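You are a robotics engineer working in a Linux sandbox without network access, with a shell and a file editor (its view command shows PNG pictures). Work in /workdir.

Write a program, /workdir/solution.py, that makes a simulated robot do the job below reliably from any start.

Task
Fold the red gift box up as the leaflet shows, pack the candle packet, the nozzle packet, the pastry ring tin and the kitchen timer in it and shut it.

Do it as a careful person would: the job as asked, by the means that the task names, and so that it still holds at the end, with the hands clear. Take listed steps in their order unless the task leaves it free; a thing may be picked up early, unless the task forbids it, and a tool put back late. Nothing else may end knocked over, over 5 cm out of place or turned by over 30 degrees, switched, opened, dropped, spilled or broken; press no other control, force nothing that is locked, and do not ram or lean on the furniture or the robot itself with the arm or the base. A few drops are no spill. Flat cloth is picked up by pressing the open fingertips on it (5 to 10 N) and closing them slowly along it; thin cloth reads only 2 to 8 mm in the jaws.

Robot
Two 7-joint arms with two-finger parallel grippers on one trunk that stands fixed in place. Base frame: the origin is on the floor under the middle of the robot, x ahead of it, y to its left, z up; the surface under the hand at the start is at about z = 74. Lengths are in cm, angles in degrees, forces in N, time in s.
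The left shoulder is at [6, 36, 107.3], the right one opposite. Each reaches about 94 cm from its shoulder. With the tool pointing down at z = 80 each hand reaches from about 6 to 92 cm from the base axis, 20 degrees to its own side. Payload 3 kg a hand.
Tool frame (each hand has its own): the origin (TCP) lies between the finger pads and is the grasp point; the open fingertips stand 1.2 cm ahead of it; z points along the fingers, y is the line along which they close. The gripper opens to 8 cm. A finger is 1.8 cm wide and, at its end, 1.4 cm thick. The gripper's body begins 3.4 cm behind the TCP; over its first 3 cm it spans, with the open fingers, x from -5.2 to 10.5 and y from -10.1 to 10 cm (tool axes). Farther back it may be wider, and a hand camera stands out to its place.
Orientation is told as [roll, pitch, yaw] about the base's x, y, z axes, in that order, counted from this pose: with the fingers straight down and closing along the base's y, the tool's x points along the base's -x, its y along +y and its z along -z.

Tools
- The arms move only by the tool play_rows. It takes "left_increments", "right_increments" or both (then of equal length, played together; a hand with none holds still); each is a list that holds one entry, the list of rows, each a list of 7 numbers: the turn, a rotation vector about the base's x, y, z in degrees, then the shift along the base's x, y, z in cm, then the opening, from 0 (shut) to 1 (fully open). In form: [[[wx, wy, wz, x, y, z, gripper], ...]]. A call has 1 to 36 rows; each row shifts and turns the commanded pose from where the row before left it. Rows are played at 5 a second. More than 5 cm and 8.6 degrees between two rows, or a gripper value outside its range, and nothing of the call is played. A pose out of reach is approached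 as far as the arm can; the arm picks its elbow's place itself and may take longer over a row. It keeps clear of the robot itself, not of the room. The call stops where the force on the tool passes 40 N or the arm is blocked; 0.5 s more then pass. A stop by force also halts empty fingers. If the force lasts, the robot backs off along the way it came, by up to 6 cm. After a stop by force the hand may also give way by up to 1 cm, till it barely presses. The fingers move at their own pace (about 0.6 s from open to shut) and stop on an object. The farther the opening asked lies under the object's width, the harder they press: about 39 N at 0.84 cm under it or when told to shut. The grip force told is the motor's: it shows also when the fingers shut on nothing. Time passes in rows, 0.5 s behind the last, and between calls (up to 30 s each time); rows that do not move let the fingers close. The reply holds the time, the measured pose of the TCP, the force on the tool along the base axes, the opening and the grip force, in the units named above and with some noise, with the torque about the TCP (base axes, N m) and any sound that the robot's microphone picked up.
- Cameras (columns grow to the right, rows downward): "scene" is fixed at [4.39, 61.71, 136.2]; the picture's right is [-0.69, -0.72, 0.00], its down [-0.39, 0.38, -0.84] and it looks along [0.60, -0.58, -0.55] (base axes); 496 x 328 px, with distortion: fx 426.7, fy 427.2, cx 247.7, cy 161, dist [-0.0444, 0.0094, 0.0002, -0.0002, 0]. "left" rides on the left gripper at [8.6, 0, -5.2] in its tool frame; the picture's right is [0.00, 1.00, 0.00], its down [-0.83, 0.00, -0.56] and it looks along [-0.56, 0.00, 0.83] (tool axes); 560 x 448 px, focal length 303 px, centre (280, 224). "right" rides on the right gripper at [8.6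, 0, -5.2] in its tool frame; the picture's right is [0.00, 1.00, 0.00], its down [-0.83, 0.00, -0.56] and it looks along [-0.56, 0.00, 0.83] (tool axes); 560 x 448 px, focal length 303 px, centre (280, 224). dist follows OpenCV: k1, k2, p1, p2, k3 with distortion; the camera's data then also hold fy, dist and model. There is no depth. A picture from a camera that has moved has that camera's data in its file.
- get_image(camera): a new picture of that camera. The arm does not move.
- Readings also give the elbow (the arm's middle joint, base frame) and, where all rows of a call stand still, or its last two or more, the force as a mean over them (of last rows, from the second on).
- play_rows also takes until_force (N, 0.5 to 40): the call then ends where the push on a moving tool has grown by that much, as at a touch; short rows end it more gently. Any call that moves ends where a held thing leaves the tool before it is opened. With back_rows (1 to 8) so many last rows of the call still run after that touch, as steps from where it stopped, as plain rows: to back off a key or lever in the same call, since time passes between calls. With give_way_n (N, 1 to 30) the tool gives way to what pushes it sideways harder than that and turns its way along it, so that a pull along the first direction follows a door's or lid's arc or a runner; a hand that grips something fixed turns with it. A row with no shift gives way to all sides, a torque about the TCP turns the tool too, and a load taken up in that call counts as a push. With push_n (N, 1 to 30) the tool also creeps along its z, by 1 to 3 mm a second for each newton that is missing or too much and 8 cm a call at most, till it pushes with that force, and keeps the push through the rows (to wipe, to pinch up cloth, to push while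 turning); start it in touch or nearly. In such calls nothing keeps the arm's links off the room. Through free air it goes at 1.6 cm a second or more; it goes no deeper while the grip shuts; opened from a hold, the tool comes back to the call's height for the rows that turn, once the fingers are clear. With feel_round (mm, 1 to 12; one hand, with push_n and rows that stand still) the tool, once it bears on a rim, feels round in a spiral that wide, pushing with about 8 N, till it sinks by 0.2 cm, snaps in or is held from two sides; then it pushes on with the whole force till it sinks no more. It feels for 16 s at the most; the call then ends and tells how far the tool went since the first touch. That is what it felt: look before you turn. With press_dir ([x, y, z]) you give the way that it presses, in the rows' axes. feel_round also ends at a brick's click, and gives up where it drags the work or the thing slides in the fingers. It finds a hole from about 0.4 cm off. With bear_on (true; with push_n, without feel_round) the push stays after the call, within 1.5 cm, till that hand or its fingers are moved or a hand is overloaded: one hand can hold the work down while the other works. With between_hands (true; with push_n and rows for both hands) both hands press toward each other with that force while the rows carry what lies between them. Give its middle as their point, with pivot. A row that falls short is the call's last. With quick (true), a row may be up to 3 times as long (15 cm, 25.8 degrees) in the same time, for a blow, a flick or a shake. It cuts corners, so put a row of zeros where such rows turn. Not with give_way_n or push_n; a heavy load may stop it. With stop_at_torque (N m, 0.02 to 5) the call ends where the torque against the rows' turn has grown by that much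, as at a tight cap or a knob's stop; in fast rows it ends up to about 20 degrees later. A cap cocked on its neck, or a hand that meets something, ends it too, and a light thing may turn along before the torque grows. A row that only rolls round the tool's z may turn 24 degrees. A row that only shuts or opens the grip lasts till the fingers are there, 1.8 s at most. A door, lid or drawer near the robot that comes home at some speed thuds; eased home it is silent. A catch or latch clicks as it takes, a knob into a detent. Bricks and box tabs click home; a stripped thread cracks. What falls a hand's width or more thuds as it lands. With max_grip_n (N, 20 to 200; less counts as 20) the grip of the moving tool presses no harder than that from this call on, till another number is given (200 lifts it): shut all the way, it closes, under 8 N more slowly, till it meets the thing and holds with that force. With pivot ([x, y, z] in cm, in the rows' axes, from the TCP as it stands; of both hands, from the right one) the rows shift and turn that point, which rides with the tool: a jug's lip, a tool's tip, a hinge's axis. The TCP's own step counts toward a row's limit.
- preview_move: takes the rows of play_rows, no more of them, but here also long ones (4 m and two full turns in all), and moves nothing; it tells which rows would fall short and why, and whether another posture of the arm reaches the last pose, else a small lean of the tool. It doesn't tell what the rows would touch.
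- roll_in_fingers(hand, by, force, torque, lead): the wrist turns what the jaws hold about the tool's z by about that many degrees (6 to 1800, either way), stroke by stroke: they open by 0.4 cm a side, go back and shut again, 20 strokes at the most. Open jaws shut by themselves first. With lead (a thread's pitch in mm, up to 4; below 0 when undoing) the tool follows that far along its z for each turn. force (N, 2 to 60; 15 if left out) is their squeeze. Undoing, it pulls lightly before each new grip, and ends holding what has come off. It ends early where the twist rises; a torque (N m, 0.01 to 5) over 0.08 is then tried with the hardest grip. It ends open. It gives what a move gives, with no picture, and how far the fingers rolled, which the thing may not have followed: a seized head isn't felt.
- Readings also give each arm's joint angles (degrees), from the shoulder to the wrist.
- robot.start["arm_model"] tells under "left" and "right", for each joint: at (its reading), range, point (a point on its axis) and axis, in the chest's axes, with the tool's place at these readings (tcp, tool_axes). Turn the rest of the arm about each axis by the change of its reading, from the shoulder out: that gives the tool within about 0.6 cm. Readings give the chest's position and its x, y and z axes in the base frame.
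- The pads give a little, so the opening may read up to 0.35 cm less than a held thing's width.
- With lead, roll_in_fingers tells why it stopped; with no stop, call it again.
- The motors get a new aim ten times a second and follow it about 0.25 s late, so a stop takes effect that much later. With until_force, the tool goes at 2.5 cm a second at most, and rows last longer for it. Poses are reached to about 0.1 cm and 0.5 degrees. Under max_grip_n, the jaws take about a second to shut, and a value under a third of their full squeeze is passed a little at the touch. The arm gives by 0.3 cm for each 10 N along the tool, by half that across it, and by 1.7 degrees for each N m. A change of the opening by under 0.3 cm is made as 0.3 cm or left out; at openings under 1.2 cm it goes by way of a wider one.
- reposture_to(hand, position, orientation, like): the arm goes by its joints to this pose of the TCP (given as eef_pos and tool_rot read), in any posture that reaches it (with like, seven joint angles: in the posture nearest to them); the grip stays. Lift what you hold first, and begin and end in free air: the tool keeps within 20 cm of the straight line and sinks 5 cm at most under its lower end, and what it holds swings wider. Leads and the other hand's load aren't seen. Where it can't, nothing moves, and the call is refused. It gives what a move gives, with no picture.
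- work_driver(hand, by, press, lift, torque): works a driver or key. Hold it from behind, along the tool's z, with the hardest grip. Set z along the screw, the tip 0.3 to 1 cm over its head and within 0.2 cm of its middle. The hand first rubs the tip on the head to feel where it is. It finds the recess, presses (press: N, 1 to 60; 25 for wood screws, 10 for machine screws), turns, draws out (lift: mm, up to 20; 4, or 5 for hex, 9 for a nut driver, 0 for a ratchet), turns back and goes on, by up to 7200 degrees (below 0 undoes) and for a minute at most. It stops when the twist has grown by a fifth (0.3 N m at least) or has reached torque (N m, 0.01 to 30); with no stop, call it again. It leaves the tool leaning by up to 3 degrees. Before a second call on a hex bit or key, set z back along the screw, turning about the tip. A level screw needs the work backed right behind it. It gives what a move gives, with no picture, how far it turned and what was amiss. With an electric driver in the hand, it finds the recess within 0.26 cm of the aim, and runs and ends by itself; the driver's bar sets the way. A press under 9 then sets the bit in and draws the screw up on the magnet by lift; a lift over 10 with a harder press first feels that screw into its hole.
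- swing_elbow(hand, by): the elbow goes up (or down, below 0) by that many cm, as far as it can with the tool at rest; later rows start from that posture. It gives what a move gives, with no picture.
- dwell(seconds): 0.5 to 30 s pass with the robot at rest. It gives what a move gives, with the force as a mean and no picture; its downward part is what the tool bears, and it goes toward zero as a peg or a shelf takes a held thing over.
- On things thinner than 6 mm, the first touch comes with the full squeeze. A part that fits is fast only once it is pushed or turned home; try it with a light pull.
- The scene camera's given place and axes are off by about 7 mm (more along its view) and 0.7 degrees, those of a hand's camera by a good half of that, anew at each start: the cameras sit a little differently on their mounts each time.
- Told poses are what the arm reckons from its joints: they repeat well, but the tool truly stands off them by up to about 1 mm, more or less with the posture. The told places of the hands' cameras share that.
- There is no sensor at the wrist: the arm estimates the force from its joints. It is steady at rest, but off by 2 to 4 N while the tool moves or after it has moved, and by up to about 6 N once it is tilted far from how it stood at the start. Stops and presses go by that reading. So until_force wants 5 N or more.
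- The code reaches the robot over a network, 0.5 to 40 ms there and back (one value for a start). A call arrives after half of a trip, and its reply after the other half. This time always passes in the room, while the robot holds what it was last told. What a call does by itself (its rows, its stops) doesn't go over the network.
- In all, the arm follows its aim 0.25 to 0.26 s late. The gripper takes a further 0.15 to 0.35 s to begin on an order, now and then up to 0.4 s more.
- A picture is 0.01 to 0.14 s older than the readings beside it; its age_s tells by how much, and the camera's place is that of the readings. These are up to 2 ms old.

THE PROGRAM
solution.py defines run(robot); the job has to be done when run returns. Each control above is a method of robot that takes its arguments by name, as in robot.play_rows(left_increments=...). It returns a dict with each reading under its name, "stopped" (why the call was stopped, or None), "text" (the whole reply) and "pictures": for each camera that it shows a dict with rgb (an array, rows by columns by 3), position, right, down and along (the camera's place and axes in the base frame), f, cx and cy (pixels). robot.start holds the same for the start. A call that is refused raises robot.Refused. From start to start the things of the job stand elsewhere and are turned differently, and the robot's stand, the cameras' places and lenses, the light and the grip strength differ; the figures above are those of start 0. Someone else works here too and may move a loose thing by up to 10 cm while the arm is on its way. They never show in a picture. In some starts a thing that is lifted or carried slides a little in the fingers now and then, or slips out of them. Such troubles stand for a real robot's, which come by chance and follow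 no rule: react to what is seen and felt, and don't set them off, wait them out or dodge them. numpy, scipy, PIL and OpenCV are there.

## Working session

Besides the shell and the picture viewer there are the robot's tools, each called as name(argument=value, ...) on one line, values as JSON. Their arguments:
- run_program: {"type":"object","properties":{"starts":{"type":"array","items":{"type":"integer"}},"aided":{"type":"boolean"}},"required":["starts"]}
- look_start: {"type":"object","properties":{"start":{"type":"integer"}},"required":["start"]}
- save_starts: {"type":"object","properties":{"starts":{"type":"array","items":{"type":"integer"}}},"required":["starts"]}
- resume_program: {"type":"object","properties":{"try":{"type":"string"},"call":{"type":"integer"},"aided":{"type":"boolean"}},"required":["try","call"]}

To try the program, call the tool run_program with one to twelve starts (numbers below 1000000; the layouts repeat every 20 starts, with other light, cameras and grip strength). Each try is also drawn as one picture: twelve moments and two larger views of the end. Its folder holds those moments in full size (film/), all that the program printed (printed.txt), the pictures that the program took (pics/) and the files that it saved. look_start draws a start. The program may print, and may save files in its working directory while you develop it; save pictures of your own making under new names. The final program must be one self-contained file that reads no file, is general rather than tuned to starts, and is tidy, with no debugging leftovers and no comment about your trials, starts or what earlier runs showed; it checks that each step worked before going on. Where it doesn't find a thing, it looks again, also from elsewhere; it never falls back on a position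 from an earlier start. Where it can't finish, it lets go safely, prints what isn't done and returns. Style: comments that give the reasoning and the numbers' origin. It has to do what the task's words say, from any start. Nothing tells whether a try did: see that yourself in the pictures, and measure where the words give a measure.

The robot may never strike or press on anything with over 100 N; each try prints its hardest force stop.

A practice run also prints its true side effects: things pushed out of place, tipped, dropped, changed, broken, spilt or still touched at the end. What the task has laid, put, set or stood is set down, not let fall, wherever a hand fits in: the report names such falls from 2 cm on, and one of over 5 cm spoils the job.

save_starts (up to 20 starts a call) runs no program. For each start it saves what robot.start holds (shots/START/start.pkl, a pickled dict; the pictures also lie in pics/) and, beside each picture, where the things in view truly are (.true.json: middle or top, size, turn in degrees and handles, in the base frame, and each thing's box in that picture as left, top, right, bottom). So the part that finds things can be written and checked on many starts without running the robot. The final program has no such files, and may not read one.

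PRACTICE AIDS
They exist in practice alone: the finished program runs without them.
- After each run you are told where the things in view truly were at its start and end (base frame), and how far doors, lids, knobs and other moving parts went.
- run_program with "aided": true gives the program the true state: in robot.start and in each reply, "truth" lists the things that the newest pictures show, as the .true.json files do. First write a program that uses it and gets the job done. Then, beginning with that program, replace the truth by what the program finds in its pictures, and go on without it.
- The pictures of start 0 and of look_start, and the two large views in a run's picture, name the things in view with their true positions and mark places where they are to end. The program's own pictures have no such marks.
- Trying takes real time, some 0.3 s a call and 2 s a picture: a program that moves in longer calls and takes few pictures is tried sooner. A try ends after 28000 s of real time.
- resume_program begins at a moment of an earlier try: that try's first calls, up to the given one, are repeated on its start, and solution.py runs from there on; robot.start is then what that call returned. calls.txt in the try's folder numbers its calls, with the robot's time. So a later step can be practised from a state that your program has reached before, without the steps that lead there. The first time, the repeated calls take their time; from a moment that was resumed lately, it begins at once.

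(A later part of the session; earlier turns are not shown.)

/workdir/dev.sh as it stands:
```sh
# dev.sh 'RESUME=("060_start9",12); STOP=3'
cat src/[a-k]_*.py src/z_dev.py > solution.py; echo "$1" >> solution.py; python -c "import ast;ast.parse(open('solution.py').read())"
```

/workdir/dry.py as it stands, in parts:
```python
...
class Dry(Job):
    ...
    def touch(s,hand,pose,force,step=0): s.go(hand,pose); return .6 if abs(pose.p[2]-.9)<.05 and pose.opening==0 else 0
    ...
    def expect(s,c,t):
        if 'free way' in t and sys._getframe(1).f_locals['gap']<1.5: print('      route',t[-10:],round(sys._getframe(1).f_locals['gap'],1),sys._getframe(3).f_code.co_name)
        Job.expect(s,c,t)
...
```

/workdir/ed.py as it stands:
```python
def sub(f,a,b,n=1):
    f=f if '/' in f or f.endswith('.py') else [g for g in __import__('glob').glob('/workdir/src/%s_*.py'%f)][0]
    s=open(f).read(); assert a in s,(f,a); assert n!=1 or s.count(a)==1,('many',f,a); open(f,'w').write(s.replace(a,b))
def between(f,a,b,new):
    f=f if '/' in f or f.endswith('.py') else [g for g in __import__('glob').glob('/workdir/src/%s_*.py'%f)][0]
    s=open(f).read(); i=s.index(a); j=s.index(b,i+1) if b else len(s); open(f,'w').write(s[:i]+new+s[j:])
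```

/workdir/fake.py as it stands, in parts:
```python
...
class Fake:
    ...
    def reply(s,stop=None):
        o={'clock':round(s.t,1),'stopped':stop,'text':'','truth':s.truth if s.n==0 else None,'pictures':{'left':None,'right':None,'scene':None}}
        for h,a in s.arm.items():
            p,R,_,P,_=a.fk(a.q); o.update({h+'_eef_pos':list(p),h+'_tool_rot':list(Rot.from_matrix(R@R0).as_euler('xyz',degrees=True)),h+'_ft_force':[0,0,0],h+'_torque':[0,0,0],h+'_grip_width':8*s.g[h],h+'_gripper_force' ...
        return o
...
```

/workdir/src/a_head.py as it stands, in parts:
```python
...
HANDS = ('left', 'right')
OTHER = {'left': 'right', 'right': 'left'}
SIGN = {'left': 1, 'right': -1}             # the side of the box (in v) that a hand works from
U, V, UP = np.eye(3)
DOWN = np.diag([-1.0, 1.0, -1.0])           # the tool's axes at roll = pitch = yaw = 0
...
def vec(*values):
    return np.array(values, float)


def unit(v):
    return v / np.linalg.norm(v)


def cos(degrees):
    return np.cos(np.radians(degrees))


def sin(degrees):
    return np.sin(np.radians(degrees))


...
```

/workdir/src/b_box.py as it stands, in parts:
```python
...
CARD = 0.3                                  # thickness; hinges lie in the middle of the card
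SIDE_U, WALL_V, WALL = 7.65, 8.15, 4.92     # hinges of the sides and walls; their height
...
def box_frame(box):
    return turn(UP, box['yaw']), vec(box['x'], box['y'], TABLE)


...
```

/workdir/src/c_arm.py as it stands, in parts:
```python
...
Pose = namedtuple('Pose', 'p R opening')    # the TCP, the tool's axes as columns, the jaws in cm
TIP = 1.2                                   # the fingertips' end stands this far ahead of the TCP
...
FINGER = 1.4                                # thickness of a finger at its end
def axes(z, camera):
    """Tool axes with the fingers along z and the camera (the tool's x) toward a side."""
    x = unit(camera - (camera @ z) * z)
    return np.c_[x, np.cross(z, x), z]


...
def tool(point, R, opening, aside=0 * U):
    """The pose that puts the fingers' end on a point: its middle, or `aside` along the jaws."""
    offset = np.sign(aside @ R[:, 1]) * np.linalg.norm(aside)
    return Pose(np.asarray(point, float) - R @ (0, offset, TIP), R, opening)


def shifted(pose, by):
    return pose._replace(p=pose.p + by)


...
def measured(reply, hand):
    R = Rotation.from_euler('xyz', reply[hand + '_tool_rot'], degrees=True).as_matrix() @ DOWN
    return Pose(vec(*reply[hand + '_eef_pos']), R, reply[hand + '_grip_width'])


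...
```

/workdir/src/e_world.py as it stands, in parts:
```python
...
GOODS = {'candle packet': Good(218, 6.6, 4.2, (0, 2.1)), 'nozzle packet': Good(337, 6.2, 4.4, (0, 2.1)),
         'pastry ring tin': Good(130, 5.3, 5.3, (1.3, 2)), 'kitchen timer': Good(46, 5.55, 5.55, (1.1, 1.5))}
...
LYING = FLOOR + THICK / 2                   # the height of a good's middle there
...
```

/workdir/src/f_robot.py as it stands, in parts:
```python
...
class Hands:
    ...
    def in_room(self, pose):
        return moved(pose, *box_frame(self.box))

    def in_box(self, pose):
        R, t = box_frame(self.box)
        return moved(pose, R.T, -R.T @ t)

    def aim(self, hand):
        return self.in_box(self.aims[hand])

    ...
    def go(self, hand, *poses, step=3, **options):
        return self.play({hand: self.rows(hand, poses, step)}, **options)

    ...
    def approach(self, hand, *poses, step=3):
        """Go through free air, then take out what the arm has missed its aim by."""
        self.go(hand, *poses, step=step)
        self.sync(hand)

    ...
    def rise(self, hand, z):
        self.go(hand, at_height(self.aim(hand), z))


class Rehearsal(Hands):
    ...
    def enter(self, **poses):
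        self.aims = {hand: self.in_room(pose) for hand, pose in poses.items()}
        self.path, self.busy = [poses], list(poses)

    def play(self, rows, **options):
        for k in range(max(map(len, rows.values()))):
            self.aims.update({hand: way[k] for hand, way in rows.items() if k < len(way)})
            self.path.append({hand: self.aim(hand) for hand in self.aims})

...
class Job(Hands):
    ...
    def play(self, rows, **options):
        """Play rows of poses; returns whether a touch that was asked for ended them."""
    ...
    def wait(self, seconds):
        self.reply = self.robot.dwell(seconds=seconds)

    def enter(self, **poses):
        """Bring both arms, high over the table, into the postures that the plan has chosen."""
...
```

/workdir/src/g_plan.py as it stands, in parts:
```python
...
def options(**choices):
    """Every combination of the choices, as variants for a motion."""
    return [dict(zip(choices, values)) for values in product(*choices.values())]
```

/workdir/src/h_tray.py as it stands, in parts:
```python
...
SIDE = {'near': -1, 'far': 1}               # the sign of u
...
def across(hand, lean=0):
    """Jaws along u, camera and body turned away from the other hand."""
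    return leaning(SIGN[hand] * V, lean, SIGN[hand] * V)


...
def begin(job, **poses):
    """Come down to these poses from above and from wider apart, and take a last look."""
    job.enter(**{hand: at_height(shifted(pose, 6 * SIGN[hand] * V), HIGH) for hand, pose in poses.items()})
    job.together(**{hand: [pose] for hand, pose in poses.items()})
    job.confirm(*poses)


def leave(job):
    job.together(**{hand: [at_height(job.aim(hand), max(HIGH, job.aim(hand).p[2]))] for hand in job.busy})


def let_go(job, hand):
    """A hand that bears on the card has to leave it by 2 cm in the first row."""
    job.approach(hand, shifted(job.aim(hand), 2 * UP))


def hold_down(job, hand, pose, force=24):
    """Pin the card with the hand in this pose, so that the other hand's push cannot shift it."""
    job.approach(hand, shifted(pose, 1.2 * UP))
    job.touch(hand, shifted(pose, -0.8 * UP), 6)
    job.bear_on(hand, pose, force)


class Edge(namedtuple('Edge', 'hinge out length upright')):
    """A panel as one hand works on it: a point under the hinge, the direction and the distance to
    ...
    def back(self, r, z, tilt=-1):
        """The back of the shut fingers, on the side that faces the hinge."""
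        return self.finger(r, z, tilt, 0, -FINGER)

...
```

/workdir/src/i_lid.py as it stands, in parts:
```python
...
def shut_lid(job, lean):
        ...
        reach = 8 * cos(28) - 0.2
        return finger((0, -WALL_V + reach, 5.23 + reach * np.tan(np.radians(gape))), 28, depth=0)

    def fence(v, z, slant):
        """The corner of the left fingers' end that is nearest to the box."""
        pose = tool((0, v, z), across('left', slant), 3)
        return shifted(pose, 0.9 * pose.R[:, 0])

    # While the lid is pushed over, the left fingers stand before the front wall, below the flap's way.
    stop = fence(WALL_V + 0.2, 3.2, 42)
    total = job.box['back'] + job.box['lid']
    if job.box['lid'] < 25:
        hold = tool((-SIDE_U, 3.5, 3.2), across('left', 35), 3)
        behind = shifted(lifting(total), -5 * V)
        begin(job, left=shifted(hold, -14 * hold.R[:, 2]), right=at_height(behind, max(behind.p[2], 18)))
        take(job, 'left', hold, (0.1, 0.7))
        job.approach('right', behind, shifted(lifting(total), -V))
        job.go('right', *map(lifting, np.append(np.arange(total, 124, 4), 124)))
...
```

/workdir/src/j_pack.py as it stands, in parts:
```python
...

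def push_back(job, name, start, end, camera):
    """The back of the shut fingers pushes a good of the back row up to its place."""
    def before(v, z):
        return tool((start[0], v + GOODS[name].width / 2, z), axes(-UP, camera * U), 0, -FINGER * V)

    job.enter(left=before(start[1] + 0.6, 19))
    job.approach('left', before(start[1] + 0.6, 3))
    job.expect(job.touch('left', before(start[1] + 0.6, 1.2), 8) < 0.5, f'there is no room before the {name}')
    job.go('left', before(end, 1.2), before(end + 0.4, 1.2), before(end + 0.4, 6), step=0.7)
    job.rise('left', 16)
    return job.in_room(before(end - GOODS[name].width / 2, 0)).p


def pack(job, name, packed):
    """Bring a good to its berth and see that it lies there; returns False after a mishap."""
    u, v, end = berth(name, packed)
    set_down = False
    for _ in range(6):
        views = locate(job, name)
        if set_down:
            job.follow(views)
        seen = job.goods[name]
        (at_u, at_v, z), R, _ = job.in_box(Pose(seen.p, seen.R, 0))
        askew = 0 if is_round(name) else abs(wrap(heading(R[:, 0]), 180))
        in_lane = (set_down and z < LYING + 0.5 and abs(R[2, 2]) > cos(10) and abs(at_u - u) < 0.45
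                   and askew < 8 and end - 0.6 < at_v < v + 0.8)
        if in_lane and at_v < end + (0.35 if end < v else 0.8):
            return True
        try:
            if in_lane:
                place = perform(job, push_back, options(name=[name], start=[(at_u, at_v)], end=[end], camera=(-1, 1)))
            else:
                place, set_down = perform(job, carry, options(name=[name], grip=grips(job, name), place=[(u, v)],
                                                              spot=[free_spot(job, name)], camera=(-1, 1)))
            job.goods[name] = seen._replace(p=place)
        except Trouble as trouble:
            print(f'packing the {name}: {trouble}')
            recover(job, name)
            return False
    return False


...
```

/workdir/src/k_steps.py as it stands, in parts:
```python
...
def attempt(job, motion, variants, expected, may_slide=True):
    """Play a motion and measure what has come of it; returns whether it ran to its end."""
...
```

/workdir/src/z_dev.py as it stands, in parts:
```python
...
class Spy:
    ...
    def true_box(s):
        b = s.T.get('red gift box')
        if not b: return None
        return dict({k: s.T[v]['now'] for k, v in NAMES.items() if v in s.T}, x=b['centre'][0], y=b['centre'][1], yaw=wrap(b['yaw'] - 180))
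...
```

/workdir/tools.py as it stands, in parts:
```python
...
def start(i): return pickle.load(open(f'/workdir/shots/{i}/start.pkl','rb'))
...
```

View /workdir/runs/067_start9/film.png

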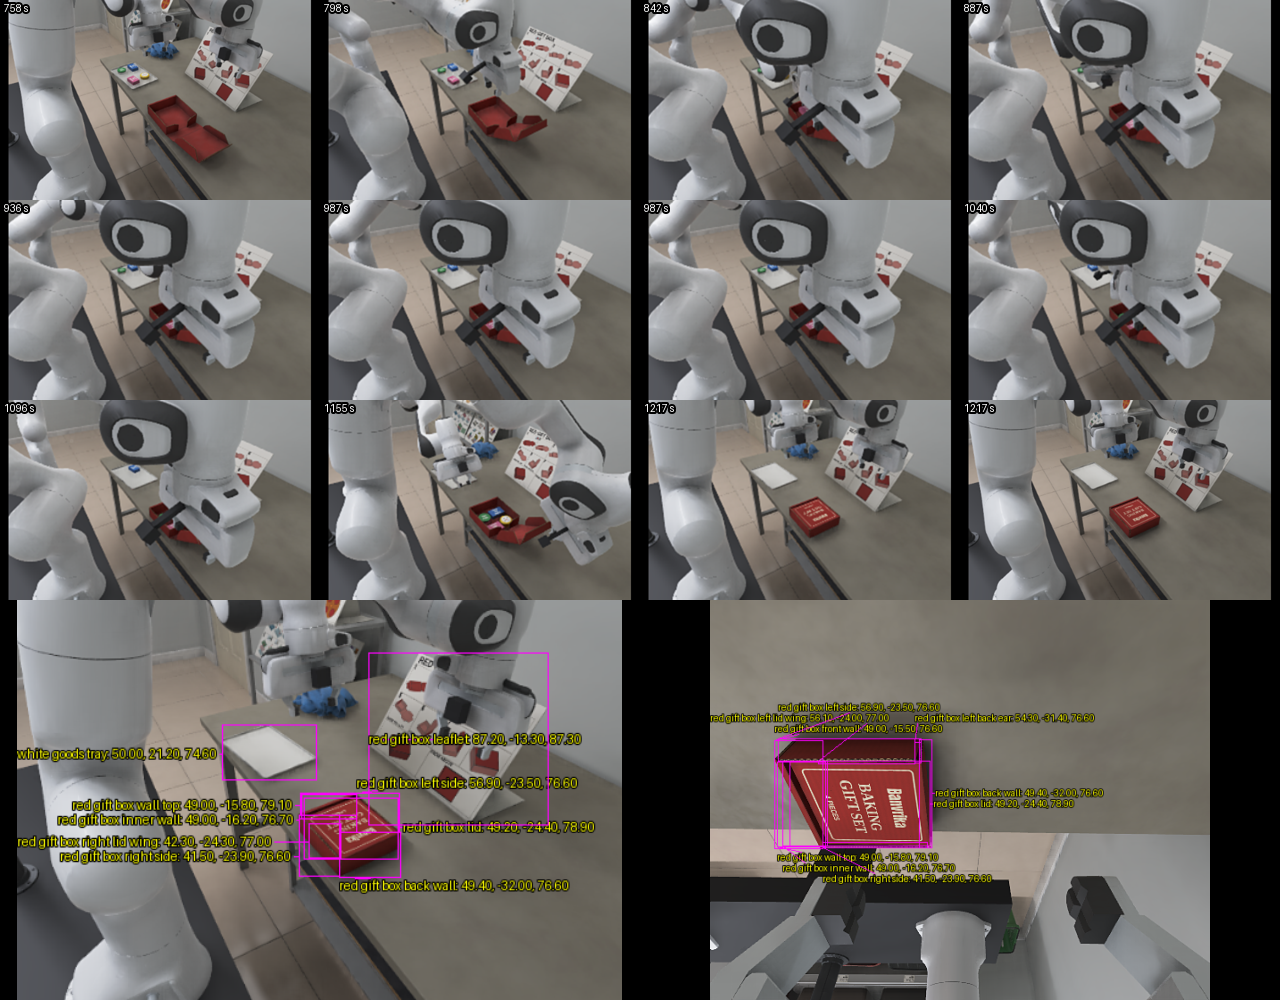

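```bash
cd /workdir && cat > /tmp/e3.py <<'EOF'
from ed import *
between('j','def push_back','def pack(','''def push_back(job, name, start, end, camera):
    """The fingers spread between the front wall and a good of the back row, and so push it up to its place.

    A plain push would drag the light box along.
    """
    def spread(v, z, slack=0.0):
        # The inner wall's face is at v = 7.33, and at its top the finger is 2.6 cm thick.
        rear, front = v + GOODS[name].width / 2 + FINGER + slack, 7.33 - 2.6 - slack / 2
        return tool((start[0], (rear + front) / 2, z), axes(-UP, camera * U), max(front - rear, 0))

    job.enter(left=spread(start[1], 19, 0.6))
    job.approach('left', spread(start[1], 4, 0.6))
    job.expect(job.touch('left', spread(start[1], 1.2, 0.6), 8) < 0.5, f'there is no room before the {name}')
    job.go('left', *[spread(end, 1.2)] * 5, *[spread(end, 1.2, 0.6)] * 4, spread(end, 6, 0.6), step=0.4)
    job.rise('left', 16)
    return job.in_room(Pose(vec(start[0], end, LYING), DOWN, 0)).p


''')
sub('i','''    # While the lid is pushed over, the left fingers stand before the front wall, below the flap's way.
    stop = fence(WALL_V + 0.2, 3.2, 42)''','''    # While the lid is pushed over, the left fingers stand before the front wall.  At this slant the
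    # gripper's body is 0.8 cm off the flap's way and its camera 1.2 cm above the table.
    stop = fence(WALL_V + 0.2, 4.4, 47)''')
EOF
PYTHONPATH=. python /tmp/e3.py && time python dry.py 9 7 2>&1 | tail -30; sh dev.sh 'COUNT=3'
```

```text
== layout 9 [ 51.3 -20.3  -4.9] edge 40.0
calls 376 time 845
cpu 11 [1, 2, 1, 2, 1, 1, 1]
== layout 7 [ 51.1 -19.2 -29. ] edge 35.0
  fold_ears    n=1 score 2.6 [ 51.1 -19.2 -29. ] {'worker': 'left', 'lean': 20, 'tilt': 0} 0.3s
  fold_ears    n=52 score 4.0 [ 50. -22. -15.] {'worker': 'left', 'lean': 20, 'tilt': 0} 0.7s
  slide_box    n=1 score 4.0 [ 51.1 -19.2 -29. ] {'lean': 0, 'camera': 1, 'hand': 'right'} 0.0s
  twist_tab    n=1 score 0.0 None None 0.2s
  twist_tab    n=79 score 4.0 [ 50. -22.   0.] {'name': 'near wing', 'lean': 64, 'camera': 1, 'holder_camera': 1} 3.5s
  slide_box    n=1 score 4.0 [ 50. -22. -15.] {'lean': 0, 'camera': 1, 'hand': 'left'} 0.3s
calls 394 time 870
cpu 17 [1, 2, 2, 1, 2, 1, 2, 2]
real	0m29.243s
user	0m29.092s
sys	0m0.255s
```

run_program(starts=[0,7,11], aided=true)

```text
start 0: the program ran to its end; ended at 161 s after 107 calls; force stops 0; side effects: none; picture: runs/068_start0/film.png
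truly, at the start (base frame, cm): red gift box middle [69.5, -14.2, 74.1], turned 180.0 degrees; candle packet middle [67.6, 27.9, 75.4], turned -132.0 degrees; red gift box inside top [69.5, -14.3, 74.3], turned 180.0 degrees; nozzle packet middle [53.0, 22.6, 75.4], turned -127.0 degrees; pastry ring tin middle [61.6, 32.9, 75.4], turned 140.0 degrees; kitchen timer middle [58.9, 17.6, 75.4], turned 140.0 degrees; red gift box right side middle [59.4, -14.1, 74.1], turned to -0.0 degrees (shut 90.0, open 0.0); red gift box front wall middle [69.5, -3.5, 74.1], turned to -0.0 degrees (shut 90.0, open 0.0); red gift box left side middle [79.6, -14.2, 74.1], turned to -0.0 degrees (shut 90.0, open 0.0); red gift box wall top middle [69.5, -0.7, 74.1], turned to -0.0 degrees (shut 90.0, open 0.0); red gift box back wall middle [69.5, -24.8, 74.1], turned to -0.0 degrees (shut 90.0, open 0.0); red gift box right front ear middle [59.4, -3.4, 74.1], turned to -0.0 degrees (shut 90.0, open 0.0); red gift box right back ear middle [59.4, -24.7, 74.1], turned to 0.0 degrees (shut 90.0, open 0.0); red gift box inner wall middle [69.5, 2.0, 74.1], turned to 0.0 degrees (shut 90.0, open 0.0); red gift box left front ear middle [79.6, -3.4, 74.1], turned to -0.0 degrees (shut 90.0, open 0.0); white goods tray middle [60.2, 25.0, 74.6], turned 140.0 degrees
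truly, at the end (base frame, cm): red gift box middle [70.5, -14.4, 74.2], turned 179.0 degrees; candle packet middle [67.6, 27.9, 75.4], turned -132.0 degrees; red gift box inside top [70.5, -14.5, 74.3], turned 179.0 degrees; nozzle packet middle [53.0, 22.6, 75.4], turned -127.0 degrees; pastry ring tin middle [61.6, 32.9, 75.4], turned 140.0 degrees; kitchen timer middle [58.9, 17.6, 75.4], turned 140.0 degrees; red gift box wall top middle [70.7, -1.0, 74.2], turned to -0.0 degrees (shut 90.0, open 0.0); red gift box inner wall middle [70.7, 1.8, 74.2], turned to -0.0 degrees (shut 90.0, open 0.0); red gift box front wall middle [70.6, -3.7, 74.2], turned to 0.0 degrees (shut 90.0, open 0.0); red gift box lid flap middle [70.1, -44.7, 74.1], turned to 0.0 degrees (shut 90.0, open 0.0); red gift box lid middle [70.2, -35.1, 74.1], turned to 0.0 degrees (shut 90.0, open 0.0); red gift box right front ear middle [60.6, -3.5, 74.5], turned to 0.0 degrees (shut 90.0, open 0.0); red gift box right lid wing middle [61.1, -35.3, 74.2], turned to 0.0 degrees (shut 90.0, open 0.0); red gift box left lid wing middle [79.3, -35.5, 74.2], turned to 0.0 degrees (shut 90.0, open 0.0); red gift box left front ear middle [80.7, -3.8, 74.2], turned to 0.0 degrees (shut 90.0, open 0.0); red gift box back wall middle [70.3, -25.0, 74.1], turned to -0.0 degrees (shut 90.0, open 0.0)
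truly, parts that move: red gift box right side turns from 90 (shut) to 0 (open) degrees: -0 at the start, -0 to 22.1 on the way, 8.6 at the end; red gift box front wall turns from 90 (shut) to 0 (open) degrees: -0 at the start, -0 to -0 on the way, 0 at the end; red gift box left side turns from 90 (shut) to 0 (open) degrees: -0 at the start, -0 to -0 on the way, 0 at the end; red gift box wall top turns from 90 (shut) to 0 (open) degrees: -0 at the start, -0 to -0 on the way, -0 at the end; red gift box back wall turns from 90 (shut) to 0 (open) degrees: -0 at the start, -0 to -0 on the way, -0 at the end; red gift box right front ear turns from 90 (shut) to 0 (open) degrees: -0 at the start, -0 to -0 on the way, 0 at the end; red gift box right back ear turns from 90 (shut) to 0 (open) degrees: 0 at the start, 0 to 0 on the way, 0 at the end; red gift box inner wall turns from 90 (shut) to 0 (open) degrees: 0 at the start, 0 to 0 on the way, -0 at the end
== #0 find the things
#3 t2 close_up  score 4.0 [ 69.3 -14.4  -0. ] {} 
== #19 fold up the sides
#19 t20 lift_side  score 4.0 [ 69.4 -14.2  -0.2] bite=0.7 side=near lean=22 worker=right 
  #49 inspect q1.00 err [-0.09 -0.07  0.28] NS=-1.5/0.0
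#49 t70 lift_side  score 4.0 [ 69.7 -14.3   0.3] bite=0.85 side=near lean=22 worker=left 
  #78 inspect q1.00 err [-0.18 -0.01 -0.4 ] NS=2.6/4.6
#78 t116 lift_side  score 4.0 [ 70.  -14.3  -0.4] bite=1.0 side=near lean=22 worker=left 
  #107 inspect q1.00 err [-0.15  0.02  0.07] NS=6.3/8.6
FAILED could not lift the near side

start 7: the program ran to its end; ended at 1278 s after 773 calls; force stops 1, the hardest at 112 N; side effects: none; picture: runs/068_start7/film.png
truly, at the start (base frame, cm): red gift box middle [51.3, -19.2, 74.1], turned 151.0 degrees; candle packet middle [45.0, 22.4, 75.4], turned 62.0 degrees; red gift box inside top [51.2, -19.4, 74.3], turned 151.0 degrees; nozzle packet middle [57.9, 31.2, 75.4], turned 67.0 degrees; pastry ring tin middle [52.1, 19.0, 75.4], turned -26.0 degrees; kitchen timer middle [50.9, 34.5, 75.4], turned -26.0 degrees; white goods tray middle [51.5, 27.0, 74.6], turned -26.0 degrees; red gift box front wall middle [56.4, -9.9, 74.1], turned to -0.0 degrees (shut 90.0, open 0.0); red gift box left side middle [60.1, -24.1, 74.1], turned to -0.0 degrees (shut 90.0, open 0.0); red gift box right side middle [42.4, -14.3, 74.1], turned to -0.0 degrees (shut 90.0, open 0.0); red gift box back wall middle [46.2, -28.5, 74.1], turned to -0.0 degrees (shut 90.0, open 0.0); red gift box wall top middle [57.7, -7.5, 74.1], turned to -0.0 degrees (shut 90.0, open 0.0); red gift box left front ear middle [65.3, -14.7, 74.1], turned to -0.0 degrees (shut 90.0, open 0.0); red gift box right front ear middle [47.6, -4.9, 74.1], turned to -0.0 degrees (shut 90.0, open 0.0); red gift box inner wall middle [59.1, -5.0, 74.1], turned to 0.0 degrees (shut 90.0, open 0.0); red gift box left back ear middle [55.0, -33.3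, 74.1], turned to 0.0 degrees (shut 90.0, open 0.0)
truly, at the end (base frame, cm): red gift box wall top middle [55.4, -13.4, 79.1], turned to 82.6 degrees (shut 90.0, open 0.0); red gift box front wall middle [55.5, -13.1, 76.6], turned to 89.5 degrees (shut 90.0, open 0.0); red gift box inner wall middle [55.3, -13.8, 76.7], turned to 96.5 degrees (shut 90.0, open 0.0); red gift box lid flap middle [55.1, -14.2, 76.7], turned to 86.0 degrees (shut 90.0, open 0.0); red gift box lid middle [53.0, -21.7, 78.9], turned to 93.8 degrees (shut 90.0, open 0.0); red gift box left back ear middle [55.7, -29.9, 76.6], turned to 89.5 degrees (shut 90.0, open 0.0); red gift box left lid wing middle [59.9, -23.4, 77.0], turned to 92.3 degrees (shut 90.0, open 0.0); red gift box left side middle [60.6, -23.1, 76.6], turned to 89.5 degrees (shut 90.0, open 0.0); red gift box right lid wing middle [46.3, -19.4, 77.0], turned to 94.1 degrees (shut 90.0, open 0.0); red gift box back wall middle [50.9, -28.9, 76.6], turned to 87.5 degrees (shut 90.0, open 0.0); red gift box right side middle [45.8, -18.9, 76.6], turned to 90.1 degrees (shut 90.0, open 0.0); red gift box leaflet middle [79.6, -17.5, 87.3], turned -79.0 degrees; white goods tray middle [51.5, 27.0, 74.6], turned -26.0 degrees
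truly, parts that move: red gift box front wall turns from 90 (shut) to 0 (open) degrees: -0 at the start, -0 to 91.4 on the way, 89.5 at the end; red gift box left side turns from 90 (shut) to 0 (open) degrees: -0 at the start, -0 to 147.1 on the way, 89.5 at the end; red gift box right side turns from 90 (shut) to 0 (open) degrees: -0 at the start, -0 to 146.8 on the way, 90.1 at the end; red gift box back wall turns from 90 (shut) to 0 (open) degrees: -0 at the start, -0.3 to 90.5 on the way, 87.5 at the end; red gift box wall top turns from 90 (shut) to 0 (open) degrees: -0 at the start, -0 to 97.2 on the way, 82.6 at the end; red gift box left front ear turns from 90 (shut) to 0 (open) degrees: -0 at the start, -9 to 133.5 on the way, 89.6 at the end; red gift box right front ear turns from 90 (shut) to 0 (open) degrees: -0 at the start, -8.9 to 138.4 on the way, 89.6 at the end; red gift box inner wall turns from 90 (shut) to 0 (open) degrees: 0 at the start, 0 to 105 on the way, 96.5 at the end
.8 -18.  -15.1] peaks={'near': 163} tilt=13 
  #529 inspect q0.96 err [-0.18 -0.02 -0.02] ba=11.8/13.7 li=2.8/-0.4 NW=94.3/94.5
#529 t886 roll_tray  score 4.0 [ 55.9 -18.  -15. ] lean=20 camera=-1 hand=right 
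  #552 inspect q0.94 err [-0.17  0.01  0.09] ba=35.0/36.2 li=1.3/-0.9
== #552 pack the goods
#552 t930 shut_lid PLACE score 4.0 [ 53. -22. -15.] lean=10 
#552 t930 slide_box  score 4.0 [ 55.9 -18.1 -14.9] lean=0 camera=1 hand=left 
  #571 inspect q0.94 err [-0.12 -0.03 -0.21] 
  #580 locate pastry miss 0.03 err [-0.07 -0.12  0.  ] yaw -0 tilt 0/0 at [-11.55  39.26   1.4 ]
#580 t968 carry  score 4.0 [ 52.9 -22.  -15.2] name=pastry ring tin camera=-1 (5.3, np.True_)
  #601 locate pastry miss 0.03 err [-0.09  0.06  0.1 ] yaw -0 tilt 0/0 at [ 3.5  -0.92  1.4 ]
  #601 pack q0.94 err [-0.06  0.16 -0.01] 
#601 t1003 push_back  score 4.0 [ 52.9 -21.8 -15. ] name=pastry ring tin end=-4.6 camera=-1 
  #617 locate pastry miss 0.04 err [-0.1   0.06  0.1 ] yaw 0 tilt 0/0 at [ 3.48 -4.65  1.4 ]
  #617 pack q0.93 err [ 0.01  0.13 -0.14] 
  #625 locate candle miss 0.04 err [-0.02 -0.16  0.  ] yaw 1 tilt 0/0 at [-19.24  39.98   1.4 ]
#625 t1039 carry  score 4.0 [ 53.1 -21.4 -15.1] name=candle packet camera=-1 (4.2, np.True_)
  #647 locate candle miss 0.08 err [-0.05  0.03  0.1 ] yaw 1 tilt 0/0 at [-3.08 -1.45  1.4 ]
  #647 pack q0.71 err [ 0.01  0.12 -0.2 ] 
#647 t1076 push_back  score 4.0 [ 53.1 -21.4 -15.2] name=candle packet end=-5.15 camera=-1 
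  #663 locate candle miss 0.10 err [-0.03  0.08  0.1 ] yaw 1 tilt 0/0 at [-3.27 -5.29  1.4 ]
  #663 pack q0.67 err [-0.06 -0.01  0.14] 
  #670 locate nozzle miss 0.05 err [-0.07 -0.15  0.  ] yaw 0 tilt 0/0 at [-9.19 51.83  1.4 ]
#670 t1111 carry  score 4.0 [ 53.1 -21.4 -15.2] name=nozzle packet camera=-1 (4.4, np.True_)
  #692 locate nozzle miss 0.07 err [-0.12  0.12  0.1 ] yaw -1 tilt 0/0 at [3.29 2.24 1.4 ]
  #692 pack q0.95 err [-0.08  0.07  0.29] 
  #699 locate kitche miss 0.03 err [-0.1  -0.04  0.  ] yaw 0 tilt 0/0 at [-17.26  52.8    1.4 ]
#699 t1155 carry  score 4.0 [ 53.1 -21.  -15.7] name=kitchen timer camera=-1 (5.55, np.True_)
  #720 locate kitche miss 0.03 err [-0.08  0.12  0.  ] yaw -0 tilt 0/0 at [-3.51  1.77  1.4 ]
  #720 pack q0.77 err [-0.1   0.06  0.13] 
  #737 inspect q0.91 err [-0.15 -0.06 -0.09] 
== #737 shut the box
#737 t1210 shut_lid  score 4.0 [ 53.1 -21.2 -16.1] lean=10 
  #773 inspect q0.97 err [-0.14  0.04 -0.52] ba=88.4/87.5 li=94.4/93.8 fl=88.0/86.0 FBE=84.1/89.5
== #773 END keep 0.56 clicks 2

start 11: the program ran to its end; ended at 122 s after 95 calls; force stops 3, the hardest at 51 N; side effects: none; picture: runs/068_start11/film.png
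truly, at the start (base frame, cm): red gift box middle [55.1, -35.5, 74.1], turned -169.0 degrees; candle packet middle [45.0, -3.0, 75.4], turned 68.0 degrees; red gift box inside top [55.2, -35.7, 74.3], turned -169.0 degrees; nozzle packet middle [56.9, 7.0, 75.4], turned 73.0 degrees; pastry ring tin middle [52.3, -5.7, 75.4], turned -20.0 degrees; kitchen timer middle [49.6, 9.7, 75.4], turned -20.0 degrees; white goods tray middle [50.9, 2.2, 74.6], turned -20.0 degrees; red gift box right side middle [45.2, -37.3, 74.1], turned to -0.0 degrees (shut 90.0, open 0.0); red gift box back wall middle [57.1, -45.9, 74.1], turned to -0.0 degrees (shut 90.0, open 0.0); red gift box front wall middle [53.2, -25.0, 74.1], turned to -0.0 degrees (shut 90.0, open 0.0); red gift box right back ear middle [47.1, -47.7, 74.1], turned to 0.0 degrees (shut 90.0, open 0.0); red gift box left side middle [65.1, -33.6, 74.1], turned to -0.0 degrees (shut 90.0, open 0.0); red gift box right front ear middle [43.2, -26.8, 74.1], turned to -0.0 degrees (shut 90.0, open 0.0); red gift box wall top middle [52.7, -22.3, 74.1], turned to -0.0 degrees (shut 90.0, open 0.0); red gift box left back ear middle [67.0, -44.0, 74.1], turned to 0.0 degrees (shut 90.0, open 0.0); red gift box inner wall middle [52.2, -19.6, 74.1], turned to 0.0 degrees (shut 90.0, open 0.0)
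truly, at the end (base frame, cm): red gift box middle [57.0, -35.8, 74.2], turned -168.0 degrees; candle packet middle [45.0, -3.0, 75.4], turned 68.0 degrees; red gift box inside top [57.0, -36.0, 74.3], turned -168.0 degrees; nozzle packet middle [56.9, 7.0, 75.4], turned 73.0 degrees; pastry ring tin middle [52.3, -5.7, 75.4], turned -20.0 degrees; kitchen timer middle [49.6, 9.7, 75.4], turned -20.0 degrees; red gift box wall top middle [54.2, -22.7, 74.2], turned to 0.0 degrees (shut 90.0, open 0.0); red gift box inner wall middle [53.6, -20.0, 74.2], turned to 0.0 degrees (shut 90.0, open 0.0); red gift box front wall middle [54.8, -25.4, 74.2], turned to -0.0 degrees (shut 90.0, open 0.0); red gift box lid flap middle [63.2, -65.6, 74.2], turned to 0.0 degrees (shut 90.0, open 0.0); red gift box lid middle [61.2, -56.1, 74.2], turned to 0.0 degrees (shut 90.0, open 0.0); red gift box right lid wing middle [52.4, -58.3, 74.2], turned to 0.0 degrees (shut 90.0, open 0.0); red gift box right front ear middle [44.9, -27.4, 74.2], turned to 0.0 degrees (shut 90.0, open 0.0); red gift box left lid wing middle [70.2, -54.6, 74.2], turned to 0.0 degrees (shut 90.0, open 0.0); red gift box left front ear middle [64.6, -23.2, 74.2], turned to 0.0 degrees (shut 90.0, open 0.0); red gift box back wall middle [59.2, -46.2, 74.2], turned to -0.0 degrees (shut 90.0, open 0.0)
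truly, parts that move: red gift box right side turns from 90 (shut) to 0 (open) degrees: -0 at the start, -0 to 0.9 on the way, -0 at the end; red gift box back wall turns from 90 (shut) to 0 (open) degrees: -0 at the start, -0 to -0 on the way, -0 at the end; red gift box front wall turns from 90 (shut) to 0 (open) degrees: -0 at the start, -0 to -0 on the way, -0 at the end; red gift box right back ear turns from 90 (shut) to 0 (open) degrees: 0 at the start, 0 to 0 on the way, 0 at the end; red gift box left side turns from 90 (shut) to 0 (open) degrees: -0 at the start, -0 to -0 on the way, 0 at the end; red gift box right front ear turns from 90 (shut) to 0 (open) degrees: -0 at the start, -0 to -0 on the way, 0 at the end; red gift box wall top turns from 90 (shut) to 0 (open) degrees: -0 at the start, -0 to -0 on the way, 0 at the end; red gift box left back ear turns from 90 (shut) to 0 (open) degrees: 0 at the start, 0 to 0 on the way, 0 at the end
== #0 find the things
#3 t2 close_up  score 4.0 [ 54.8 -35.6  10.8] {} 
== #19 fold up the sides
#19 t20 lift_side  score 4.0 [ 55.  -35.5  10.5] bite=0.7 side=near lean=22 worker=right 
   #34 stopped in row 7 (right hand): the force on the tool passed its limit at 51 N (the readings are from after the stop); the commanded pose is now the measured one
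lift_side broken off: stopped in row 7 (right hand): the force on the tool passed its limit at 51 N (the readings are from after the stop); the commanded pose is now the measured one
  #45 inspect q1.00 err [-0.08  0.   -0.43] NS=-1.1/0.0
#45 t55 lift_side  score 3.9 [ 55.8 -35.5  11.6] bite=0.85 side=near lean=22 worker=right 
   #59 stopped in row 5 (right hand): the force on the tool passed its limit at 46 N (the readings are from after the stop); the commanded pose is now the measured one
lift_side broken off: stopped in row 5 (right hand): the force on the tool passed its limit at 46 N (the readings are from after the stop); the commanded pose is now the measured one
  #70 inspect q1.00 err [-0.13  0.04 -0.27] NS=-1.0/-0.0
#70 t88 lift_side  score 2.4 [ 56.3 -35.7  11.7] bite=1.0 side=near lean=22 worker=right 
   #84 stopped in row 5 (right hand): the force on the tool passed its limit at 49 N (the readings are from after the stop); the commanded pose is now the measured one
lift_side broken off: stopped in row 5 (right hand): the force on the tool passed its limit at 49 N (the readings are from after the stop); the commanded pose is now the measured one
  #95 inspect q1.00 err [-0.16 -0.03 -0.2 ] NS=-1.4/-0.0
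FAILED could not lift the near side
```

```bash
cd /workdir; head -62 runs/068_start7/printed.txt | cut -c1-210; sed -n 19,50p runs/068_start11/calls.txt | cut -c1-200; stat -c '%y %n' runs/068_start*/printed.txt
```

```text
== #0 find the things
#3 t2 close_up  score 3.6 [ 50.7 -19.4 -28.6] {} 
== #19 fold up the sides
#19 t21 lift_side  score 4.0 [ 51.1 -19.2 -29.1] bite=0.7 side=near lean=22 worker=left 
  #48 inspect q1.00 err [-0.16  0.04  0.17] NS=27.6/23.8
#48 t66 stand_side  score 4.0 [ 51.2 -19.3 -29.8] peak=131.0 side=near lean=14 worker=left 
  #70 inspect q1.00 err [-0.17 -0.    0.12] NS=72.8/72.6 NFE=-0.2/0.0 NBE=0.1/0.0
#70 t101 stand_side  score 3.8 [ 51.2 -19.3 -29.9] peak=155.29 side=near lean=22 worker=left 
  #92 inspect q0.99 err [-0.17  0.04  0.02] NS=85.9/85.8 NFE=-9.1/-8.9 NBE=-8.6/-9.0
#92 t136 lift_side  score 4.0 [ 51.2 -19.4 -30. ] bite=0.7 side=far lean=22 worker=right 
  #122 inspect q0.99 err [-0.19  0.07 -0.47] FS=27.3/28.0
#122 t186 stand_side PLACE score 4.0 [ 47. -18.   0.] peak=157.21 side=far lean=22 worker=left 
#122 t186 slide_box  score 4.0 [ 51.2 -19.2 -31.5] lean=0 camera=1 hand=right 
  #128 begin q0.96 err [-0.47  0.06 -0.79] 
  #140 inspect q1.00 err [-0.12  0.   -0.16] 
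#140 t213 stand_side  score 4.0 [ 47.  -18.1  -0.2] peak=157.21 side=far lean=22 worker=left 
  #163 inspect q0.99 err [-0.21 -0.06 -0.12] FS=84.7/85.1 FFE=-9.0/-9.0 FBE=-9.7/-9.2
== #163 fold in the ears
#163 t249 fold_ears PLACE score 4.0 [ 50. -18.   0.] worker=right peaks={'far': 152, 'near': 152} lean=20 tilt=0 
#163 t249 slide_box  score 4.0 [ 47.  -18.2  -0.1] lean=0 camera=1 hand=right 
  #168 begin q0.99 err [-0.44 -0.22 -0.5 ] 
  #180 inspect q0.99 err [-0.19  0.02 -0.01] 
#180 t276 fold_ears  score 4.0 [ 49.9 -18.   -0. ] worker=right peaks={'far': 152, 'near': 152} lean=20 tilt=0 
  #205 inspect q0.99 err [-0.12  0.    0.  ] NS=86.0/86.1 FS=81.8/81.9 NBE=82.4/84.6 FBE=82.1/81.4
       FBE 83.0
       NBE 87.0
#205 t324 fold_ears  score 4.0 [ 49.9 -18.    0. ] worker=left peaks={'far': 143, 'near': 143} lean=20 tilt=0 
  #230 inspect q0.99 err [-0.16 -0.03  0.14] NS=86.4/86.4 FS=80.6/80.7 NFE=76.8/80.5 FFE=76.6/77.5
       FFE 79.0
       NFE 80.0
== #230 fold and lock the front wall
#230 t372 lift_front  score 4.0 [ 49.8 -17.9   0.1] bite=0.7 lean=20 camera=-1 
  #261 inspect q1.00 err [-0.16  0.04  0.01] fr=24.1/21.9 to=7.6/12.7 in=2.7/1.4
#261 t428 close_front  score 4.0 [ 49.8 -18.    0. ] lean=20 camera=1 
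   #285 heard: click, click
  #294 inspect q0.98 err [-0.17 -0.11 -0.34] fr=88.2/89.4 to=83.3/87.3 in=95.0/91.9 NS=89.1/89.1 FS=88.8/89.1 NFE=89.8/89.6 FFE=89.8/89.6
== #294 fold up the back wall
#294 t481 roll_tray  score 4.0 [ 49.7 -18.2  -0.3] lean=20 camera=-1 hand=right 
  #317 inspect q0.95 err [-0.15 -0.13 -0.59] ba=35.5/36.2 li=0.4/-0.8
== #317 fold the wings and the flap
#317 t528 twist_tab PLACE score 4.0 [ 50. -18.  15.] name=near wing lean=64 camera=1 holder_camera=-1 
#317 t528 slide_box  score 4.0 [ 49.9 -18.3  -0.6] lean=0 camera=1 hand=left 
  #337 inspect q0.94 err [-0.09 -0.11 -0.41] 
#337 t563 twist_tab  score 4.0 [ 49.9 -18.   14.6] name=near wing lean=64 camera=1 holder_camera=-1 
  #344 begin q0.40 err [-0.    0.07 -0.46] 
  #365 inspect q0.95 err [-0.09 -0.02 -0.61] ba=36.1/36.1 li=-1.0/-0.3 NW=51.0/51.6
#365 t607 twist_tab PLACE score 4.0 [ 50. -18. -15.] name=far wing lean=64 camera=-1 holder_camera=-1 
#365 t607 slide_box  score 4.0 [ 49.9 -18.1  14.4] lean=0 camera=1 hand=right 
  #386 inspect q0.95 err [-0.16 -0.11 -0.37] 
#386 t644 twist_tab  score 4.0 [ 50.  -18.1 -15.4] name=far wing lean=64 camera=-1 holder_camera=-1 
  #417 inspect q0.95 err [-0.11 -0.1  -0.58] ba=34.7/35.1 li=0.1/-0.6 FW=50.7/51.9
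#417 t694 twist_tab  score 4.0 [ 50.  -18.3 -15.6] name=flap lean=0 camera=-1 holder_camera=-1 
  #447 inspect q0.95 err [-0.07 -0.04  0.03] ba=34.4/35.2 li=1.3/-0.6 fl=50.8/52.3
#447 t742 stand_wings  score 3.1 [ 49.9 -18.4 -16. ] peaks={'far': 156, 'near': 156} tilt=13 
   #465 the left forearm leant on something, up to 27 N | stopped in row 7 (left hand): the force on the tool passed its limit at 112 N (the readings are from after the
stand_wings broken off: stopped in row 7 (left hand): the force on the tool passed its limit at 112 N (the readings are from after the stop) (forearm on the other arm); the commanded pose is now the measured on
   #466 the left forearm leant on something, up to 7 N
   #467 the left forearm leant on something, up to 8 N
  #478 inspect q0.94 err [-0.15 -0.05 -0.81] ba=11.1/12.8 li=1.0/-2.0 NW=50.7/51.6 FW=92.7/92.8
#478 t799 stand_wings PLACE score 4.0 [ 56. -18. -15.] peaks={'near': 163} tilt=13 
#478 t799 slide_box  score 4.0 [ 49.8 -18.4 -16.8] lean=0 camera=1 hand=right 
  #500 inspect q0.95 err [-0.16 -0.02 -0.14] li=1.3/-2.0
19 20.0 s play_rows
20 21.7 s reposture_to
21 23.3 s reposture_to
22 25.0 s reposture_to
23 26.4 s play_rows
24 27.9 s play_rows
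25 28.0 s get_image
26 28.0 s get_image
27 29.2 s play_rows
28 30.1 s play_rows
29 31.9 s play_rows
30 33.6 s play_rows
31 35.3 s play_rows
32 37.0 s play_rows
33 39.2 s play_rows
34 41.0 s play_rows
35 42.3 s play_rows
36 43.2 s play_rows
37 45.1 s play_rows
38 46.8 s play_rows
39 47.5 s play_rows
40 49.5 s play_rows
41 51.0 s reposture_to
42 53.8 s reposture_to
43 55.4 s play_rows
44 55.4 s get_image
45 55.5 s get_image
46 56.9 s reposture_to
47 58.8 s reposture_to
48 60.2 s play_rows
49 61.9 s play_rows
50 61.9 s get_image
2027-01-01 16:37:31.645821372 +0000 runs/068_start0/printed.txt
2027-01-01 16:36:22.605818071 +0000 runs/068_start11/printed.txt
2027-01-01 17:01:37.766247902 +0000 runs/068_start7/printed.txt
```

```bash
cd /workdir && cat > ex/x1.py <<'EOF'

def show(job, hand, edge, tag):
    if not isinstance(job, Job): return
    p, R, _ = job.in_box(measured(job.reply, hand)); tip = p + R @ (0, 0, TIP) - edge.hinge
    b = SPY.true_box(); Rb = box_frame(job.box)[0]
    f = lambda h: (Rb.T @ job.reply[h + '_ft_force']).round(0)
    print('   ', tag, 'r %.2f z %.2f' % (tip @ edge.out, tip[2]), 'NS %.1f FS %.1f' % (b['near side'], b['far side']), vec(b['x'], b['y'], b['yaw']).round(1), 'W', f(hand), 'H', f(OTHER[hand]))
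def press(job, hand, way, force, poses):
    job.play({hand: [job.in_room(p) for p in poses]}, push_n=force, press_dir=(box_frame(job.box)[0] @ unit(way)).tolist())
def prise(job, hand, edge, force):
    length = edge.length
    job.approach(hand, edge.back(length + 0.7, 8), edge.back(length + 0.7, 1))
    z = job.touch(hand, edge.back(length + 0.7, -0.6), 5) - 0.6
    show(job, hand, edge, 'table')
    job.approach(hand, edge.back(length + 0.7, z + 0.4))
    job.go(hand, edge.back(length + 0.3, z + 0.08), step=0.25)
    show(job, hand, edge, 'ready')
    press(job, hand, -edge.out - 0.15 * UP, force, [edge.back(length * cos(a) + 0.3, z + 0.08 + length * sin(a)) for a in [0] * 10 + [1, 2, 3.5, 5, 7] + list(np.arange(9.5, TOP, 2.5))])
    show(job, hand, edge, 'up')
    job.wait(3)
    show(job, hand, edge, 'held')
    job.go(hand, shifted(job.aim(hand), 1.5 * edge.out - 0.8 * UP), edge.back(length + 1.3, 2), edge.back(length + 1.3, 8), step=0.5)
    show(job, hand, edge, 'off')
def lift_side(job, side, worker, lean, bite):
    s, holder = SIDE[side], OTHER[worker]
    edge = Edge(vec(s * SIDE_U, 6 * SIGN[worker], 0), s * U, WALL, across(worker))
    beside = job.box['far side' if side == 'near' else 'near side'] > 15
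    pin = tool((2.9 * s * beside, 2.5 * SIGN[holder], CARD), across(holder, lean), 6 if beside else 8)
    begin(job, **{holder: shifted(pin, 12 * UP + 3 * SIGN[holder] * V), worker: edge.back(2, 14)})
    job.go(holder, shifted(pin, 6 * UP))
    hold_down(job, holder, pin, 27)
    prise(job, worker, edge, bite)
    let_go(job, holder)
    leave(job)
TOP = 46
def test(job):
    for side in SIDE:
        attempt(job, lift_side, options(bite=[14], side=[side], lean=(22, 14), worker=HANDS), {side + ' side': 20}, False)
STEPS = (STEPS[0], ('test', test))
EOF
sh dev.sh "$(cat ex/x1.py)"
```

```text
(no output)
```

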